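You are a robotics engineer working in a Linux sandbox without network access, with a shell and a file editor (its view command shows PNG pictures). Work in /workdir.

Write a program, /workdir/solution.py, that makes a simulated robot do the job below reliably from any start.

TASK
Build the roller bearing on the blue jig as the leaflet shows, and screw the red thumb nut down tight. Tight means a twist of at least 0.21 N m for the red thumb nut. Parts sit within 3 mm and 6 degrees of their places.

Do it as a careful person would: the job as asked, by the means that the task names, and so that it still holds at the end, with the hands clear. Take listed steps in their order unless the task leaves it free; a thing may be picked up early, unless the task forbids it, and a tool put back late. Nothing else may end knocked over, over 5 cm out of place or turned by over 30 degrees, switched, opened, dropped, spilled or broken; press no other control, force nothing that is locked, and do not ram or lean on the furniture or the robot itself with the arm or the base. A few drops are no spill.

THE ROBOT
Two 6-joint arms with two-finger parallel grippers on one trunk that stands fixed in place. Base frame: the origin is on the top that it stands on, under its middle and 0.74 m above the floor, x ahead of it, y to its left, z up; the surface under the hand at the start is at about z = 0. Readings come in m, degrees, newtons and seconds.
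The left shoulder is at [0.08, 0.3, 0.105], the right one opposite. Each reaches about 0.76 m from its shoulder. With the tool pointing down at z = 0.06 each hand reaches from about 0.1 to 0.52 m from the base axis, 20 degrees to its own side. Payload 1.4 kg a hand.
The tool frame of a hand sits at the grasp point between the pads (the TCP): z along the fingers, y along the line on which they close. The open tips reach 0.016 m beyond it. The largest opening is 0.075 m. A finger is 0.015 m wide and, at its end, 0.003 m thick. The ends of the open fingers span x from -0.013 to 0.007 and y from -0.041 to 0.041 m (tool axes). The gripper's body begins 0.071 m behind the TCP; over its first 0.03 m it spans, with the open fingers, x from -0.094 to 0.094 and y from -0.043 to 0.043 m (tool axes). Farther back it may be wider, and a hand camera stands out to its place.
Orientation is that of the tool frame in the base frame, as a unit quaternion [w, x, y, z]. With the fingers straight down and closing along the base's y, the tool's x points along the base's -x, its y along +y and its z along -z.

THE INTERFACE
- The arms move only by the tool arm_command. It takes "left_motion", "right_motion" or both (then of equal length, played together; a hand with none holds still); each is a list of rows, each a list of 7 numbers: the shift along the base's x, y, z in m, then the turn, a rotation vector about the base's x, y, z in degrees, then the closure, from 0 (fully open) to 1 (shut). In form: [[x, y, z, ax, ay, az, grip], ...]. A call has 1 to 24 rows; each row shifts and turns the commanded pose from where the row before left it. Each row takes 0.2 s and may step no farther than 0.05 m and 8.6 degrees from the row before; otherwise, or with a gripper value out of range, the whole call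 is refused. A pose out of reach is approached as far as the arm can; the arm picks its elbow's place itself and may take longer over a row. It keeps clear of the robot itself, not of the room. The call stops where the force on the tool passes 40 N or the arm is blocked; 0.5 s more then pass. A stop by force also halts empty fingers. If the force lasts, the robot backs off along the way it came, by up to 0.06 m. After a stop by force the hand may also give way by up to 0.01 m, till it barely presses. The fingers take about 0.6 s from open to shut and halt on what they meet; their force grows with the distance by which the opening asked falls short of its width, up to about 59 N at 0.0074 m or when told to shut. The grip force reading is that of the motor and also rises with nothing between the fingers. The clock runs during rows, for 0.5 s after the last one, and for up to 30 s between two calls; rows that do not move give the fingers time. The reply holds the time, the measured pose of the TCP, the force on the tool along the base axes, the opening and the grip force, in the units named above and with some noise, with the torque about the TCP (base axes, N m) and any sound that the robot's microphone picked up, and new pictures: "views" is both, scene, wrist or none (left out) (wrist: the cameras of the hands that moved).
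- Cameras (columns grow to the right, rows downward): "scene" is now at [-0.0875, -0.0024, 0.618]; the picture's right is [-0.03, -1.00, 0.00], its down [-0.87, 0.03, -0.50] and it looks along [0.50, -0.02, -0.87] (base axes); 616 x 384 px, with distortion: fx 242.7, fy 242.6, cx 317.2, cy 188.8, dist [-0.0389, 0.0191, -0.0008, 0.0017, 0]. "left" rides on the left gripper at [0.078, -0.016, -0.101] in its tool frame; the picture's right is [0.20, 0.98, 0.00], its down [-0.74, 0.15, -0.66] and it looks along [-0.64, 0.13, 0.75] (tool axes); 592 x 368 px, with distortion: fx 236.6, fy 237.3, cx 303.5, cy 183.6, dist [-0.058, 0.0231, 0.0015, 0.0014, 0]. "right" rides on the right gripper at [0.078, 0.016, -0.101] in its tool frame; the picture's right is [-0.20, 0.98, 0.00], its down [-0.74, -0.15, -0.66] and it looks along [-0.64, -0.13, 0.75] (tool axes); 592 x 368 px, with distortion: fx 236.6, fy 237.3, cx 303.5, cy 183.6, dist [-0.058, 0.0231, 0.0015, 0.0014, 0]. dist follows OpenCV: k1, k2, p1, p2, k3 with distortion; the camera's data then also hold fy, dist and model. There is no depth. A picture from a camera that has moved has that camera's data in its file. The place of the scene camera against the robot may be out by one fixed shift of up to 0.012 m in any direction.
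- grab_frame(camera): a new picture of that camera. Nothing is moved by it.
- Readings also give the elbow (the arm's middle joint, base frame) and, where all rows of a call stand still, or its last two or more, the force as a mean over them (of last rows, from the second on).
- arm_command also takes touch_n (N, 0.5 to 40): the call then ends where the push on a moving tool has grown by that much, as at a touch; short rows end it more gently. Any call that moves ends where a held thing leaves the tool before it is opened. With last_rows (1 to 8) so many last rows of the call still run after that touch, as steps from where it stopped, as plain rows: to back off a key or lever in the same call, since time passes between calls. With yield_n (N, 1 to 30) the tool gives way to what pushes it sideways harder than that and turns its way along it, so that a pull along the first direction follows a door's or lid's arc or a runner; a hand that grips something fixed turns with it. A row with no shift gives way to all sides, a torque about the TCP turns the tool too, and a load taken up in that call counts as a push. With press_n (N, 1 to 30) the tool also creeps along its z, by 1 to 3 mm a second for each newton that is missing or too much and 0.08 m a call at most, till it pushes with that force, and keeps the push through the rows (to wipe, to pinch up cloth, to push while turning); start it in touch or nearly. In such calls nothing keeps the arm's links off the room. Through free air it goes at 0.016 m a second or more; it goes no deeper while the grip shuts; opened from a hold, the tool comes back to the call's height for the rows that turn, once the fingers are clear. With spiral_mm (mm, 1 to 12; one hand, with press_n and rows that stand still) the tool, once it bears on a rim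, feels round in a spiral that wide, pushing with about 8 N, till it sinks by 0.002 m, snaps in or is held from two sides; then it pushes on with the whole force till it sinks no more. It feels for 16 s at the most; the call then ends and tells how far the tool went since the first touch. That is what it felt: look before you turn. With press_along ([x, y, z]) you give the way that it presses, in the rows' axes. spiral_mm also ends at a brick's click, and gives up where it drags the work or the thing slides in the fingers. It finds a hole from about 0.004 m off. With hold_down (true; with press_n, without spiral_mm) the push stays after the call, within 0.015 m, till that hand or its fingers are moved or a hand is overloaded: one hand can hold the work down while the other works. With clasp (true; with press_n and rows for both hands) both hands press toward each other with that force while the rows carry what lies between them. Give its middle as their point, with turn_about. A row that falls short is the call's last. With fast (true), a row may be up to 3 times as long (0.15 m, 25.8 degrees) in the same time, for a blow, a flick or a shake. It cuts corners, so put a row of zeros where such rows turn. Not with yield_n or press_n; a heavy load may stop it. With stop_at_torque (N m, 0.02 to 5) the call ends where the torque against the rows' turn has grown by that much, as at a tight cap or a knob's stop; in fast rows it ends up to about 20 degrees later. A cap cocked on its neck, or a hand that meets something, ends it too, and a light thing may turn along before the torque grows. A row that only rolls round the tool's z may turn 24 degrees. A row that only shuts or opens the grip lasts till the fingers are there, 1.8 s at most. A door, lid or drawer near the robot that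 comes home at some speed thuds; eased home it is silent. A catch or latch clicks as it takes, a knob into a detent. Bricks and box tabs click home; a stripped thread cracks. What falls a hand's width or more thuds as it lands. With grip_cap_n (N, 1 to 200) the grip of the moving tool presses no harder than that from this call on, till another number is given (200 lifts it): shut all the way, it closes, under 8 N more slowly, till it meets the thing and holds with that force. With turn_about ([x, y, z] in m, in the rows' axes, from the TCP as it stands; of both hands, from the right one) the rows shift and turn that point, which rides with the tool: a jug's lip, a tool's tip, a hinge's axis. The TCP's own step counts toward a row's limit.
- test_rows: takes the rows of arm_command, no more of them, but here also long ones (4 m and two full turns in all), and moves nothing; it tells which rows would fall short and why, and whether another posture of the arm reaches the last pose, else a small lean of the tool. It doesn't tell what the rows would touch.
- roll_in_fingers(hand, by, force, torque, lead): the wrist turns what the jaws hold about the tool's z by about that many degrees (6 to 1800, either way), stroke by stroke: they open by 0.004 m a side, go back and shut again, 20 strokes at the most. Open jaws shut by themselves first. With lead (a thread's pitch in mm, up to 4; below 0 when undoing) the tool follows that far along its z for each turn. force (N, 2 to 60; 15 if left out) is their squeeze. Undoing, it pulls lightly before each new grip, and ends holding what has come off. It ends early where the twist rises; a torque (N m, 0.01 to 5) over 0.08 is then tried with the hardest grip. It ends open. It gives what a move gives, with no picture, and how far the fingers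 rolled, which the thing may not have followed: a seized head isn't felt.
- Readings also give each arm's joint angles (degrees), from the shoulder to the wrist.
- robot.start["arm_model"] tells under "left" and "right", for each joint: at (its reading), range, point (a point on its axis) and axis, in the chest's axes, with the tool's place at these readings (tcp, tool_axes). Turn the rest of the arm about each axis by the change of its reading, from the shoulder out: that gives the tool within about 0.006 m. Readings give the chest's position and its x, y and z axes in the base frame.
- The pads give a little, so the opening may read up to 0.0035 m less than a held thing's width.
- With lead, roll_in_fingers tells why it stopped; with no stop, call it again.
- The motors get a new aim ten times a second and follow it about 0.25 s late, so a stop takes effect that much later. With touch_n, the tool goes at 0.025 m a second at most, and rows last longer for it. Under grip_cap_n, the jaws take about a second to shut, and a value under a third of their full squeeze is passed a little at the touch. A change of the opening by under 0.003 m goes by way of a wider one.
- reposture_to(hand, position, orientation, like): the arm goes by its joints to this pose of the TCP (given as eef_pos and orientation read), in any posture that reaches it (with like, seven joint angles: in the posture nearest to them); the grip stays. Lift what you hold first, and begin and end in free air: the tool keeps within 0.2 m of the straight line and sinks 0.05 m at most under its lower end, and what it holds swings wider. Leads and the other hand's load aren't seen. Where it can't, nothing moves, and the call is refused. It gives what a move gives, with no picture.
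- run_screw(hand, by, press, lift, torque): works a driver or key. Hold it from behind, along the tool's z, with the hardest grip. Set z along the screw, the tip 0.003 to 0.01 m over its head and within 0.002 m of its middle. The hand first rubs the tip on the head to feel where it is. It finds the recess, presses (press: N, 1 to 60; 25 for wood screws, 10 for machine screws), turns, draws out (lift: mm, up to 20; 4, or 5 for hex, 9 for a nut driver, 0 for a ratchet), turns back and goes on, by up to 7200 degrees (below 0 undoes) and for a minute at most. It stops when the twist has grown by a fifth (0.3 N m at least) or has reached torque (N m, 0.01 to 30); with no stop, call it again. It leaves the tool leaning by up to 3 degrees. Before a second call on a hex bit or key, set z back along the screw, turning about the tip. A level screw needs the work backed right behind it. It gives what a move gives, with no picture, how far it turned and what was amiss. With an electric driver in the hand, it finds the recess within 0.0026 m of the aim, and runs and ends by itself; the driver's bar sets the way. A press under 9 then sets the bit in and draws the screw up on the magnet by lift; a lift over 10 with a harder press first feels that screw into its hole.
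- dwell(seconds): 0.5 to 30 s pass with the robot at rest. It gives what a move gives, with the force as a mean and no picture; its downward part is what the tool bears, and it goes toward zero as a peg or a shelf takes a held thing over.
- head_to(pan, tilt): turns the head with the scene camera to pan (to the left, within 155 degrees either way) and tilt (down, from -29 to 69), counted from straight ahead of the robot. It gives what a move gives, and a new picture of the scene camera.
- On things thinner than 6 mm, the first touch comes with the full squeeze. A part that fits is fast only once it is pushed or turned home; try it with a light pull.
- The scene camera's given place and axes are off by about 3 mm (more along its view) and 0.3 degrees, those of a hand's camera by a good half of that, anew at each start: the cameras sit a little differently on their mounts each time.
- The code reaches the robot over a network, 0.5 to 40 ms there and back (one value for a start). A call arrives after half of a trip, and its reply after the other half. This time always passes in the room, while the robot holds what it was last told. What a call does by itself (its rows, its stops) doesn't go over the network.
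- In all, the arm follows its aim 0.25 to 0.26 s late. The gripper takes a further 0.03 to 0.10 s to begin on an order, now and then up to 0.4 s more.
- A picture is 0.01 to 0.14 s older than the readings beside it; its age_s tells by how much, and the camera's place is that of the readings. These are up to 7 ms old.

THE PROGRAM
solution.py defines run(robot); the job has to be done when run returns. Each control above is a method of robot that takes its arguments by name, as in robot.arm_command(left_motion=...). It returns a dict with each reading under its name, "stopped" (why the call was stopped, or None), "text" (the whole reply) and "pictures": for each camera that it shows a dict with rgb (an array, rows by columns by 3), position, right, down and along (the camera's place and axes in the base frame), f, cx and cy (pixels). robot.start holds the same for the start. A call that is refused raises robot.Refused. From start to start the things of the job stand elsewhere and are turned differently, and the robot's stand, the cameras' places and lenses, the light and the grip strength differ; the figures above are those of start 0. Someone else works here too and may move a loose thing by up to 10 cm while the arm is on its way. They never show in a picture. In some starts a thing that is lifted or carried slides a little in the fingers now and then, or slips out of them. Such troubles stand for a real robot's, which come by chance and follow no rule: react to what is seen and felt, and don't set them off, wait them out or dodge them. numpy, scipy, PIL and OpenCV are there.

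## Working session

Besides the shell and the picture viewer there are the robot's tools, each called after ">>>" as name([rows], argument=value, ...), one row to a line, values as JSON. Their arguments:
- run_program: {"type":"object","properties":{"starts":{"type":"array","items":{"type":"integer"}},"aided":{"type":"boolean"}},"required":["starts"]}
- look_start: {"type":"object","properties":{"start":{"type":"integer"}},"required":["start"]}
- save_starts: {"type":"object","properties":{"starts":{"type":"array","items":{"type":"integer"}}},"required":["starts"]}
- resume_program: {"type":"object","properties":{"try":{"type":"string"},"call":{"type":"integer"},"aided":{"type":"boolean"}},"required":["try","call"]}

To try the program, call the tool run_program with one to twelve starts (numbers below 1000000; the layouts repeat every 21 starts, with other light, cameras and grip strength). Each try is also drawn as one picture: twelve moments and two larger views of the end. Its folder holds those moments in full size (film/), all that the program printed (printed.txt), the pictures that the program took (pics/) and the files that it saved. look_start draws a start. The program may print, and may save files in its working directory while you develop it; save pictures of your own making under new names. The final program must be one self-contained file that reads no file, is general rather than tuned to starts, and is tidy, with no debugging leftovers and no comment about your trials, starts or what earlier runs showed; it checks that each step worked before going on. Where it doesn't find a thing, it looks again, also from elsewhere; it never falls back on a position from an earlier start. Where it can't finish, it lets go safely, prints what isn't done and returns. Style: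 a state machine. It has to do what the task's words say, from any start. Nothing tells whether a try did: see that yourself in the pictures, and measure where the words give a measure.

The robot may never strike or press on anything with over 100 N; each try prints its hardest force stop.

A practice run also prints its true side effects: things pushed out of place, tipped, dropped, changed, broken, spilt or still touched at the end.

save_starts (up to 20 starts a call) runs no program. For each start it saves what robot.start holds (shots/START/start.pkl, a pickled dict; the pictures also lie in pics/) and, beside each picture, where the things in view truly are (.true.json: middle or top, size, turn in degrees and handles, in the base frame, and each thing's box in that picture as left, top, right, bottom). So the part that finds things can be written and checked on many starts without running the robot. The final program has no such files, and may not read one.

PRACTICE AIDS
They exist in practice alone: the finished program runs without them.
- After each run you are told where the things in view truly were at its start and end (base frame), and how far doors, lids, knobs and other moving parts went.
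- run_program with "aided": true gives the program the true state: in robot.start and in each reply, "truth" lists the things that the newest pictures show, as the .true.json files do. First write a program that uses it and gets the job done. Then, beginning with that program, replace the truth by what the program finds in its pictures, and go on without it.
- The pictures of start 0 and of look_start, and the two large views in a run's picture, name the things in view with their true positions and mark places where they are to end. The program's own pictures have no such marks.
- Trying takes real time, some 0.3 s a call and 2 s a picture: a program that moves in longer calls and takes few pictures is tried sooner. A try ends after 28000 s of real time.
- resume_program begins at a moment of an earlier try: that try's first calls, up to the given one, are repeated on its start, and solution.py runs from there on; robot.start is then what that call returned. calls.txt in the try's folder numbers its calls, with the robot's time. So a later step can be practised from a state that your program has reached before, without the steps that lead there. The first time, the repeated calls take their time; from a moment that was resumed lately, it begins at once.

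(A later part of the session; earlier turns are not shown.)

```bash
cd /workdir && for r in 10 3 6 1; do echo == $r; grep -h -E "KNOWN|move \(|PRINT|== set_down" runs/042_start$r/trace.txt | sed 's/np.float64//g; s/array//g; s/, .q., .*direct/ direct/' | awk -F'[][]' '$2+0<260 || $2+0>300 && '$r'==3' | grep -v "KNOWN \[\] true \[\]" | cut -c1-170; done
```

```text
== 10
[ 14   37.3]    move ('left', 'inner ring', ([190.66, 425.59,   0.  ]), 'pitch 0', 'cost 0.00' direct', True) cpu 0.1
[ 15   48.1]    move ('left', 'inner ring', ([121.97, 448.02,   0.  ]), 'pitch 0', 'cost 0.01' direct', True) cpu 0.1
[ 16   50.8]    KNOWN [('inner ring', False, ([123., 448.,  16.]), 0, 1.0)] true [(([123., 448.,  16.]), 0)]
[ 24   63.5] PRINT Setback: slipped out (practice)
[ 36  104.9]    KNOWN [('overturned inner ring', True, ([318., 321.,  17.]), 180, 0.77)] true [(([320., 320.,  16.]), 180)]
[ 36  104.9]    move ('left', 'overturned inner ring', ([317.88, 320.91,  32.74]), 'pitch -50', 'cost 11.67' direct', False) cpu 2.1
[ 38  118.2]    KNOWN [('overturned inner ring', True, ([318., 320.,  15.]), 179, 0.94)] true [(([320., 320.,  16.]), 180)]
[ 42  125.4] == set_down 0
[ 46  138.0]    move ('left', 'overturned inner ring', ([256.49, 412.38,  33.12]), 'pitch 85', 'cost 2.07' direct', False) cpu 2.0
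[ 57  174.1]    KNOWN [('overturned inner ring', True, ([279., 407.,  31.]), 99, 0.73)] true [(([282., 407.,  30.]), 98)]
[ 57  174.1]    move ('left', 'overturned inner ring', ([265.71, 414.87,  33.05]), 'pitch 85', 'cost 2.01' direct', False) cpu 2.1
[ 59  188.1]    KNOWN [('overturned inner ring', True, ([280., 407.,  29.]), 99, 0.73)] true [(([282., 407.,  30.]), 98)]
[ 61  192.3] == set_down 0
[ 64  201.9]    move ('left', 'inner ring', ([270.92, 420.95,   0.  ]), 'pitch 0', 'cost 0.00' direct', True) cpu 0.2
[ 66  205.6]    KNOWN [('inner ring', False, ([273., 425.,  16.]), 0, 0.99)] true [(([278., 425.,  16.]), 0)]
[ 78  228.7]    move ('left', 'cage', ([384.33, 388.55,   0.  ]), 'pitch 0', 'cost 0.34' direct', True) cpu 0.4
[ 79  232.6]    KNOWN [('cage', False, ([384., 388.,  14.]), 0, 0.96)] true [(([386., 387.,  13.]), 0)]
[ 87  247.0] PRINT Setback: slipped out (practice)
[ 91  256.8]    move ('left', 'cage', ([304.02, 385.17,   0.  ]), 'pitch 0', 'cost 0.35' direct', True) cpu 0.4
[ 93  259.9]    KNOWN [('cage', False, ([304., 384.,  14.]), 0, 0.98)] true [(([306., 384.,  13.]), 0)]
[112  291.1]    move ('left', 'outer ring', ([460.8 , 530.36,   0.  ]), 'pitch 0', 'cost 0.08' direct', True) cpu 0.3
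[113  294.8]    KNOWN [('outer ring', False, ([463., 530.,  18.]), 0, 0.99)] true [(([466., 531.,  18.]), 0)]
[125  314.2] PRINT Setback: slipped out (practice)
[132  329.2]    move ('left', 'angle ring', ([219.57, 550.78,   0.  ]), 'pitch 0', 'cost 0.00' direct', True) cpu 0.2
[133  332.6]    KNOWN [('angle ring', False, ([223., 551.,   7.]), 0, 1.0)] true [(([226., 552.,   7.]), 0)]
[138  343.2] PRINT Setback: slipped out (practice)
[150  379.6]    KNOWN [] true [(([159., 242.,  13.]), 12)]
[151  392.1]    KNOWN [] true [(([159., 242.,  13.]), 12)]
[152  405.9]    KNOWN [] true [(([159., 242.,  13.]), 12)]
[153  421.2]    KNOWN [('angle ring', True, ([158., 241.,  14.]), 12, 0.8)] true [(([159., 242.,  13.]), 12)]
[153  421.2]    move ('left', 'angle ring', ([159.79, 240.15,   6.8 ]), 'pitch -22', 'cost 1.89' direct', False) cpu 2.7
[155  437.3]    KNOWN [('angle ring', True, ([158., 240.,  14.]), 10, 0.9)] true [(([159., 242.,  13.]), 12)]
[160  442.5] == set_down 15
[161  444.2] PRINT Setback: the left arm stopped: stopped in row 5 (left hand): the held thing left the tool; the commanded pose is now the measured one
[171  471.3]    KNOWN [] true [(([165., 242.,  14.]), 13)]
[172  483.7]    KNOWN [] true [(([165., 242.,  14.]), 13)]
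[173  499.5]    KNOWN [('angle ring', True, ([164., 240.,  14.]), 13, 0.8)] true [(([165., 242.,  14.]), 13)]
[173  499.5]    move ('left', 'angle ring', ([165.7 , 239.38,   7.3 ]), 'pitch -22', 'cost 2.06' direct', False) cpu 3.6
[175  517.8]    KNOWN [('angle ring', True, ([164., 240.,  14.]), 11, 0.86)] true [(([165., 242.,  14.]), 13)]
[178  522.0] == set_down 15
[181  530.3]    move ('left', 'angle ring', ([297.17, 373.29,   0.  ]), 'pitch 0', 'cost 0.00' direct', True) cpu 0.1
[183  532.9]    KNOWN [('angle ring', False, ([294., 369.,   7.]), 0, 1.0)] true [(([297., 369.,   7.]), 0)]
[200  559.6]    move ('left', 'clamp disc', ([195.16, 228.09,   0.  ]), 'pitch 0', 'cost 0.05' direct', True) cpu 0.2
[201  562.6]    KNOWN [('clamp disc', False, ([194., 229.,   5.]), 0, 1.0)] true []
[210  577.6] PRINT Setback: slipped out (practice)
[211  579.3]    move ('left', 'thumb nut', ([195.31,  45.31,   0.  ]), 'pitch 0', 'cost 0.94' direct', True) cpu 0.9
[212  582.6]    KNOWN [('thumb nut', False, ([194.,  44.,   8.]), 0, 0.98)] true []
[216  591.6] PRINT Setback: slipped out (practice)
[220  600.2]    move ('left', 'thumb nut', ([384.24, 112.2 ,   0.  ]), 'pitch 0', 'cost 0.96' direct', True) cpu 0.9
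[222  604.2]    KNOWN [('thumb nut', False, ([386., 110.,   8.]), 0, 0.93)] true []
[253  654.7] PRINT Setback: the thumb nut did not go in
[253  654.7] == set_down 17
[256  663.8]    move ('left', 'thumb nut', ([177.98,  64.19,   0.  ]), 'pitch 0', 'cost 0.94' direct', True) cpu 0.7
[258  666.8]    KNOWN [('thumb nut', False, ([179.,  64.,   8.]), 0, 0.93)] true []
== 3
[ 15   41.2]    move ('left', 'inner ring', ([449.38,  27.3 ,   0.  ]), 'pitch 0', 'cost 0.27' direct', True) cpu 0.2
[ 16   49.1]    KNOWN [('inner ring', False, ([451.,  29.,  16.]), 0, 0.99)] true [(([449.,  27.,  16.]), 0)]
[ 31   78.0]    move ('left', 'cage', ([237.93, 233.83,   0.  ]), 'pitch 0', 'cost 0.30' direct', True) cpu 0.5
[ 32   80.5]    KNOWN [('cage', False, ([238., 234.,  14.]), 0, 0.97)] true [(([238., 233.,  13.]), 0)]
[ 36   90.0] PRINT Setback: slipped out (practice)
[ 49  132.6]    KNOWN [('cage', True, ([322., 152.,  24.]), 13, 0.93)] true [(([320., 152.,  23.]), 14)]
[ 49  132.6]    move ('left', 'cage', ([321.7 , 149.14,  11.18]), 'pitch 0', 'cost 0.36' direct', True) cpu 0.5
[ 51  146.3]    KNOWN [('cage', True, ([322., 152.,  24.]), 14, 0.94)] true [(([320., 152.,  23.]), 14)]
[ 62  169.1]    move ('left', 'outer ring', ([307.28, 374.99,   0.  ]), 'pitch 0', 'cost 0.00' direct', True) cpu 0.4
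[ 63  173.1]    KNOWN [('outer ring', False, ([310., 377.,  18.]), 0, 1.0)] true [(([309., 375.,  18.]), 0)]
[ 67  182.2] PRINT Setback: slipped out (practice)
[ 74  197.9]    move ('left', 'angle ring', ([151.62, 397.85,   0.  ]), 'pitch 0', 'cost 1.42' direct', True) cpu 0.5
[ 75  202.1]    KNOWN [('angle ring', False, ([153., 398.,   7.]), 0, 1.0)] true [(([153., 398.,   7.]), 0)]
[ 80  212.5] PRINT Setback: slipped out (practice)
[ 84  221.4]    move ('left', 'angle ring', ([318.1 , 173.78,   0.  ]), 'pitch 0', 'cost 0.26' direct', True) cpu 0.2
[ 86  227.3]    KNOWN [('overturned angle ring', True, ([313., 171.,   8.]), 178, 0.91)] true [(([311., 171.,   8.]), 177)]
[ 86  227.3]    move ('left', 'overturned angle ring', ([312.94, 171.62,  15.01]), 'pitch 35', 'cost 13.74' direct', False) cpu 2.6
[ 88  233.2]    KNOWN [('overturned angle ring', True, ([313., 172.,   9.]), 179, 0.91)] true [(([311., 171.,   8.]), 177)]
[ 92  239.6] == set_down 15
[ 96  250.8]    move ('left', 'overturned angle ring', ([282.79, 230.81,  33.11]), 'pitch 80', 'cost 1.21' direct', False) cpu 2.2
[106  283.6]    KNOWN [('overturned angle ring', True, ([300., 190.,   7.]), 179, 0.7)] true [(([299., 191.,   7.]), 180)]
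[106  283.6]    move ('left', 'overturned angle ring', ([300.19, 190.4 ,  13.75]), 'pitch 35', 'cost 13.40' direct', False) cpu 2.7
[108  300.4]    KNOWN [('overturned angle ring', True, ([300., 193.,   8.]), 176, 0.87)] true [(([299., 191.,   7.]), 180)]
[113  308.0] == set_down 15
[116  317.8]    move ('left', 'overturned angle ring', ([279.37, 220.16,  34.03]), 'pitch 60', 'cost 1.08' direct', False) cpu 2.0
[118  324.0]    move ('left', 'angle ring', ([326.7 , 241.51,   0.  ]), 'pitch 0', 'cost 0.00' direct', True) cpu 0.2
[120  327.3]    KNOWN [] true [(([326., 241.,   7.]), 180)]
[128  353.0]    KNOWN [('overturned angle ring', True, ([327., 241.,   7.]), 180, 0.61)] true [(([326., 241.,   7.]), 180)]
[128  353.0]    move ('left', 'overturned angle ring', ([327.04, 241.35,  13.51]), 'pitch 35', 'cost 14.19' direct', False) cpu 2.8
[131  373.1]    KNOWN [('overturned angle ring', True, ([326., 242.,  10.]), 173, 0.85)] true [(([326., 241.,   7.]), 180)]
[133  377.3] == set_down 15
[137  388.3]    move ('left', 'overturned angle ring', ([294.83, 282.29,  32.79]), 'pitch 60', 'cost 1.08' direct', False) cpu 2.1
[139  394.6]    move ('left', 'angle ring', ([344.12, 282.83,   0.  ]), 'pitch 0', 'cost 0.00' direct', True) cpu 0.2
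[141  397.9]    KNOWN [('overturned angle ring', True, ([344., 283.,   7.]), 179, 0.96)] true [(([344., 282.,   7.]), 180)]
[141  397.9]    move ('left', 'overturned angle ring', ([343.84, 282.87,  13.82]), 'pitch 35', 'cost 13.11' direct', False) cpu 2.4
[143  403.6]    KNOWN [('overturned angle ring', True, ([343., 283.,   9.]), 179, 0.96)] true [(([344., 282.,   7.]), 180)]
[147  410.5] == set_down 15
[150  419.9]    move ('left', 'overturned angle ring', ([323.85, 316.07,  33.54]), 'pitch 80', 'cost 1.13' direct', False) cpu 1.8
[160  447.8]    KNOWN [('overturned angle ring', True, ([368., 323.,   7.]), 179, 0.7)] true [(([368., 322.,   7.]), 180)]
[160  447.8]    move ('left', 'overturned angle ring', ([367.6 , 322.79,  14.46]), 'pitch 35', 'cost 12.88' direct', False) cpu 2.2
[162  461.0]    KNOWN [('overturned angle ring', True, ([366., 323.,  10.]), 174, 0.79)] true [(([368., 322.,   7.]), 180)]
[162  461.0]    move ('left', 'overturned angle ring', ([367.22, 322.73,  16.74]), 'pitch 35', 'cost 12.65' direct', False) cpu 2.3
[164  467.5]    KNOWN [('overturned angle ring', True, ([367., 324.,   9.]), 171, 0.87)] true [(([368., 322.,   7.]), 180)]
[170  476.1] == set_down 15
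[174  487.4]    move ('left', 'overturned angle ring', ([338.6 , 329.95,  32.29]), 'pitch 80', 'cost 1.10' direct', False) cpu 2.0
[176  493.2]    move ('left', 'angle ring', ([372.94, 326.57,   0.  ]), 'pitch 0', 'cost 0.00' direct', True) cpu 0.2
[178  495.9]    KNOWN [('overturned angle ring', True, ([373., 327.,   8.]), 179, 0.93)] true [(([373., 326.,   7.]), 180)]
[178  495.9]    move ('left', 'overturned angle ring', ([373.2 , 326.54,  14.64]), 'pitch 35', 'cost 12.88' direct', False) cpu 2.4
[180  502.3]    KNOWN [('overturned angle ring', True, ([372., 328.,   9.]), 177, 0.93)] true [(([373., 326.,   7.]), 180)]
[180  502.3] PRINT Setback: the left arm cannot go straight up or down there
[181  504.8]    move ('left', 'overturned angle ring', ([371.45, 327.3 ,  16.12]), 'pitch 35', 'cost 12.87' direct', False) cpu 2.4
[183  512.0]    KNOWN [('overturned angle ring', True, ([372., 327.,   8.]), 179, 0.94)] true [(([373., 326.,   7.]), 180)]
[188  519.6] == set_down 15
[191  528.7]    move ('left', 'overturned angle ring', ([339.25, 330.24,  33.41]), 'pitch 80', 'cost 1.09' direct', False) cpu 2.0
[193  534.5]    move ('left', 'angle ring', ([385.07, 337.18,   0.  ]), 'pitch 0', 'cost 0.00' direct', True) cpu 0.2
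[195  537.2]    KNOWN [('overturned angle ring', True, ([384., 338.,   8.]), 179, 0.93)] true [(([384., 336.,   7.]), 180)]
[195  537.2]    move ('left', 'overturned angle ring', ([383.93, 337.58,  14.6 ]), 'pitch 35', 'cost 13.18' direct', False) cpu 2.4
[197  543.3]    KNOWN [('overturned angle ring', True, ([383., 337.,   8.]), 179, 0.94)] true [(([384., 336.,   7.]), 180)]
[197  543.3]    move ('left', 'overturned angle ring', ([382.71, 336.62,  15.37]), 'pitch 35', 'cost 12.90' direct', False) cpu 2.2
[199  551.6]    KNOWN [('overturned angle ring', True, ([382., 338.,   9.]), 170, 0.94)] true [(([384., 336.,   7.]), 180)]
[209  565.2] == set_down 15
[213  575.9]    move ('left', 'overturned angle ring', ([368.84, 358.48,  33.52]), 'pitch 80', 'cost 1.11' direct', False) cpu 1.9
[215  581.6]    move ('left', 'angle ring', ([394.7 , 363.05,   0.  ]), 'pitch 0', 'cost 0.00' direct', True) cpu 0.2
[217  584.3]    KNOWN [('overturned angle ring', True, ([395., 362.,   8.]), 179, 0.94)] true [(([395., 361.,   7.]), 180)]
[217  584.3]    move ('left', 'overturned angle ring', ([394.97, 362.24,  14.73]), 'pitch 35', 'cost 13.01' direct', False) cpu 2.2
[219  590.5]    KNOWN [('overturned angle ring', True, ([394., 363.,  10.]), 174, 0.94)] true [(([395., 361.,   7.]), 180)]
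[219  590.5]    move ('left', 'overturned angle ring', ([394.51, 363.28,  16.51]), 'pitch -55', 'cost 13.55' direct', False) cpu 2.2
[221  597.5]    KNOWN [('overturned angle ring', True, ([396., 363.,   9.]), 175, 0.94)] true [(([395., 361.,   7.]), 180)]
[224  602.6] == set_down 15
[228  614.0]    move ('left', 'angle ring', ([388.73, 359.34,   0.  ]), 'pitch 0', 'cost 0.00' direct', True) cpu 0.2
[230  619.0]    move ('left', 'angle ring', ([376.66, 405.1 ,   0.  ]), 'pitch 0', 'cost 0.00' direct', True) cpu 0.2
[232  621.7]    KNOWN [('angle ring', False, ([377., 405.,   7.]), 0, 1.0)] true [(([378., 404.,   7.]), 0)]
[244  644.7]    move ('left', 'clamp disc', ([382.66, 231.09,   0.  ]), 'pitch 0', 'cost 0.00' direct', True) cpu 0.2
[245  647.3]    KNOWN [('clamp disc', False, ([384., 231.,   5.]), 0, 1.0)] true []
[250  657.5] PRINT Setback: slipped out (practice)
[311  806.2]    move ('right', 'thumb nut', ([ 431.34, -304.66,    0.  ]), 'pitch 0', 'cost 0.01' direct', False) cpu 1.4
[321  842.5]    KNOWN [('thumb nut', False, ([ 429., -304.,    8.]), 0, 0.93)] true []
[323  847.0] == set_down 17
[326  856.5]    move ('left', 'thumb nut', ([179.97, -31.71,   0.  ]), 'pitch 0', 'cost 0.94' direct', True) cpu 1.2
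[330  870.4]    KNOWN [('thumb nut', False, ([180., -33.,   8.]), 0, 0.97)] true []
[334  878.9] PRINT Setback: slipped out (practice)
[347  918.1]    KNOWN [('thumb nut', True, ([295.,  36.,  61.]), 31, 0.67)] true []
[347  918.1]    move ('left', 'thumb nut', ([297.08,  39.28,  54.05]), 'pitch 0', 'cost 1.44' direct', True) cpu 1.2
[349  930.5]    KNOWN [('thumb nut', True, ([294.,  38.,  66.]), 33, 0.88)] true []
[349  930.5]    move ('left', 'thumb nut', ([295.92,  42.26,  59.75]), 'pitch 10', 'cost 2.67' direct', True) cpu 1.1
[351  934.0]    KNOWN [('overturned thumb nut', True, ([295.,  39.,  69.]), 35, 0.88)] true []
[351  934.0]    move ('right', 'overturned thumb nut', ([296.81,  43.66,  62.38]), 'pitch 0', 'cost 0.51' direct', False) cpu 4.1
[356  952.2]    KNOWN [('overturned thumb nut', True, ([292.,  34.,  66.]), 46, 0.88)] true []
[359  957.2] == set_down 17
[362  965.5]    move ('left', 'thumb nut', ([192.25,  11.51,   0.  ]), 'pitch 0', 'cost 0.94' direct', True) cpu 1.2
[366  981.4]    KNOWN [('thumb nut', False, ([193.,   8.,   8.]), 0, 0.95)] true []
== 6
[ 14   36.1]    move ('left', 'inner ring', ([239.22, 258.67,   0.  ]), 'pitch 0', 'cost 0.00' direct', True) cpu 0.2
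[ 15   45.9]    KNOWN [('inner ring', False, ([240., 259.,  16.]), 0, 1.0)] true [(([241., 259.,  16.]), 0)]
[ 26   66.3]    move ('left', 'cage', ([370.29, 263.73,   0.  ]), 'pitch 0', 'cost 0.27' direct', True) cpu 0.4
[ 27   69.2]    KNOWN [('cage', False, ([370., 263.,  14.]), 0, 0.98)] true [(([371., 263.,  13.]), 0)]
[ 51  106.4]    move ('left', 'outer ring', ([461.71, 433.05,   0.  ]), 'pitch 0', 'cost 0.00' direct', True) cpu 0.4
[ 52  109.7]    KNOWN [('outer ring', False, ([463., 434.,  18.]), 0, 1.0)] true [(([464., 434.,  18.]), 0)]
[ 64  128.4] PRINT Setback: slipped out (practice)
[ 71  143.6]    move ('left', 'angle ring', ([276.8, 396.8,   0. ]), 'pitch 0', 'cost 0.00' direct', True) cpu 0.2
[ 72  146.9]    KNOWN [('angle ring', False, ([279., 398.,   7.]), 0, 1.0)] true [(([280., 398.,   7.]), 0)]
[ 84  164.8] PRINT Setback: slipped out (practice)
[ 97  202.2]    KNOWN [] true [(([324., 297.,   7.]), 180)]
[ 98  214.7]    KNOWN [] true [(([324., 297.,   7.]), 180)]
[ 99  229.7]    KNOWN [] true [(([324., 297.,   7.]), 180)]
[100  245.6]    KNOWN [('overturned angle ring', True, ([322., 298.,   8.]), 179, 0.81)] true [(([324., 297.,   7.]), 180)]
[100  245.6]    move ('left', 'overturned angle ring', ([322.17, 298.01,  15.21]), 'pitch 35', 'cost 12.72' direct', False) cpu 2.1
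[102  262.2]    KNOWN [('overturned angle ring', True, ([322., 298.,   9.]), 180, 0.94)] true [(([324., 297.,   7.]), 180)]
[104  266.1] == set_down 15
[106  273.4] PRINT Setback: the left arm stopped: stopped in row 8 (left hand): the held thing left the tool; the commanded pose is now the measured one
[116  299.1]    KNOWN [] true [(([392., 318.,   7.]), 180)]
[117  310.7]    KNOWN [('overturned angle ring', True, ([391., 320.,   8.]), 179, 0.82)] true [(([392., 318.,   7.]), 180)]
[117  310.7]    move ('left', 'overturned angle ring', ([390.52, 320.26,  14.88]), 'pitch 35', 'cost 13.10' direct', False) cpu 2.1
[119  327.7]    KNOWN [('overturned angle ring', True, ([389., 321.,   9.]), 179, 0.95)] true [(([392., 318.,   7.]), 180)]
[122  332.7] == set_down 15
[125  342.1]    move ('left', 'overturned angle ring', ([370.19, 315.5 ,  33.53]), 'pitch 80', 'cost 1.21' direct', False) cpu 1.8
[127  347.7]    move ('left', 'angle ring', ([403.72, 316.6 ,   0.  ]), 'pitch 0', 'cost 0.00' direct', True) cpu 0.2
[129  350.3]    KNOWN [('overturned angle ring', True, ([403., 317.,   7.]), 178, 0.9)] true [(([405., 314.,   7.]), 180)]
[129  350.3]    move ('left', 'overturned angle ring', ([402.95, 316.67,  14.07]), 'pitch 35', 'cost 13.23' direct', False) cpu 2.2
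[131  356.8]    KNOWN [('overturned angle ring', True, ([402., 317.,   9.]), 179, 0.96)] true [(([405., 314.,   7.]), 180)]
[133  360.7] == set_down 15
[135  368.9] PRINT Setback: the left arm stopped: stopped in row 8 (left hand): the held thing left the tool; the commanded pose is now the measured one
== 1
[ 15   39.1]    move ('left', 'inner ring', ([191.52, 199.58,   0.  ]), 'pitch 0', 'cost 0.01' direct', True) cpu 0.2
[ 16   48.4]    KNOWN [('inner ring', False, ([193., 200.,  16.]), 0, 1.0)] true [(([194., 200.,  16.]), 0)]
[ 27   70.5]    move ('left', 'cage', ([350.27, 316.95,   0.  ]), 'pitch 0', 'cost 0.23' direct', True) cpu 0.4
[ 28   73.3]    KNOWN [('cage', False, ([352., 316.,  14.]), 0, 0.97)] true [(([350., 315.,  13.]), 0)]
[ 40   96.2]    move ('left', 'outer ring', ([372.7 , 474.97,   0.  ]), 'pitch 0', 'cost 0.00' direct', True) cpu 0.3
[ 41   99.5]    KNOWN [('outer ring', False, ([375., 475.,  18.]), 0, 1.0)] true [(([374., 475.,  18.]), 0)]
[ 67  144.2]    move ('left', 'angle ring', ([219.71, 383.46,   0.  ]), 'pitch 0', 'cost 0.00' direct', True) cpu 0.2
[ 68  147.8]    KNOWN [('angle ring', False, ([221., 387.,   7.]), 0, 1.0)] true [(([221., 383.,   7.]), 0)]
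[ 73  158.2] PRINT Setback: slipped out (practice)
[ 86  195.3]    KNOWN [('angle ring', True, ([351., 201.,  17.]), 18, 0.86)] true [(([350., 200.,  16.]), 17)]
[ 86  195.3]    move ('left', 'angle ring', ([351.35, 199.12,  10.16]), 'pitch 0', 'cost 0.22' direct', True) cpu 0.2
[ 88  208.1]    KNOWN [('angle ring', True, ([351., 201.,  16.]), 18, 0.88)] true [(([350., 200.,  16.]), 17)]
[ 99  229.5]    move ('left', 'clamp disc', ([448.41,  68.47,   0.  ]), 'pitch 0', 'cost 0.16' direct', True) cpu 0.2
[100  233.0]    KNOWN [('clamp disc', False, ([448.,  68.,   5.]), 0, 1.0)] true []
[106  245.4] PRINT Setback: slipped out (practice)
[107  247.4]    move ('right', 'thumb nut', ([ 473.55, -190.4 ,    0.  ]), 'pitch 0', 'cost 0.01' direct', False) cpu 1.3
[117  281.7]    KNOWN [('thumb nut', False, ([ 469., -188.,    8.]), 0, 1.0)] true []
[119  286.2] == set_down 17
[122  294.5]    move ('left', 'thumb nut', ([179.17, -32.54,   0.  ]), 'pitch 0', 'cost 0.94' direct', True) cpu 1.0
[136  338.3]    KNOWN [('overturned thumb nut', True, ([180., -34.,  14.]), 39, 0.7)] true []
[136  338.3]    move ('left', 'overturned thumb nut', ([175.57, -31.89,   7.66]), 'pitch 20', 'cost 0.85' direct', False) cpu 4.8
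[137  353.9]    KNOWN [('overturned thumb nut', True, ([180., -35.,  17.]), 39, 0.89)] true []
[139  357.7] PRINT Setback: the fingers missed the overturned thumb nut
[150  457.0]    KNOWN [('overturned thumb nut', True, ([190., -36.,  17.]), 87, (0.63))] true []
[150  457.0]    move ('left', 'overturned thumb nut', ([193.  , -29.03,  16.18]), 'pitch 75', 'cost 2.13' direct', False) cpu 3.6
[155  485.3]    KNOWN [('overturned thumb nut', True, ([190., -36.,  19.]), 88, 0.79)] true []
[165  498.1] == set_down 17
[168  506.7]    move ('left', 'thumb nut', ([181.86, -15.34,   0.  ]), 'pitch 0', 'cost 0.94' direct', True) cpu 1.1
[170  511.2]    KNOWN [('thumb nut', False, ([182.,  -9.,   8.]), 0, 0.95)] true []
[171  514.6] PRINT Setback: the fingers did not get down beside the thumb nut
[172  517.4]    move ('left', 'thumb nut', ([181.8 ,  -8.82,   0.  ]), 'pitch 0', 'cost 0.95' direct', True) cpu 1.1
[174  521.4]    KNOWN [('thumb nut', False, ([182.,  -9.,   8.]), 0, 0.95)] true []
[179  532.2] PRINT Setback: slipped out (practice)
[187  551.5]    move ('left', 'thumb nut', ([464.51, 731.29,   0.  ]), 'pitch 40', 'cost 1.27' direct', False) cpu 1.2
```

```bash
cd /workdir && ls && wc -l src/*.py && ls runs | tail -20
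```

```text
bak
build.py
callno.py
dev.py
ds.sh
ed.py
exp
mont.py
pics
runs
shots
solution.py
src
start0
sum.py
tr.sh
v
   209 src/a_kin.py
    76 src/b_view.py
   172 src/c_fit.py
   249 src/d_shapes.py
   116 src/e_survey.py
    43 src/f_body.py
   137 src/g_space.py
   165 src/h_arm.py
   144 src/i_calib.py
   178 src/j_parts.py
    56 src/j_tumble.py
   164 src/k_hand.py
   205 src/l_bench.py
   330 src/m_plan.py
   510 src/n_job.py
  2754 total
040_start147
040_start148
040_start149
040_start8
041_start0
041_start1
041_start10
041_start11
041_start12
041_start13
041_start2
041_start3
041_start5
041_start6
041_start7
041_start9
042_start1
042_start10
042_start3
042_start6
```

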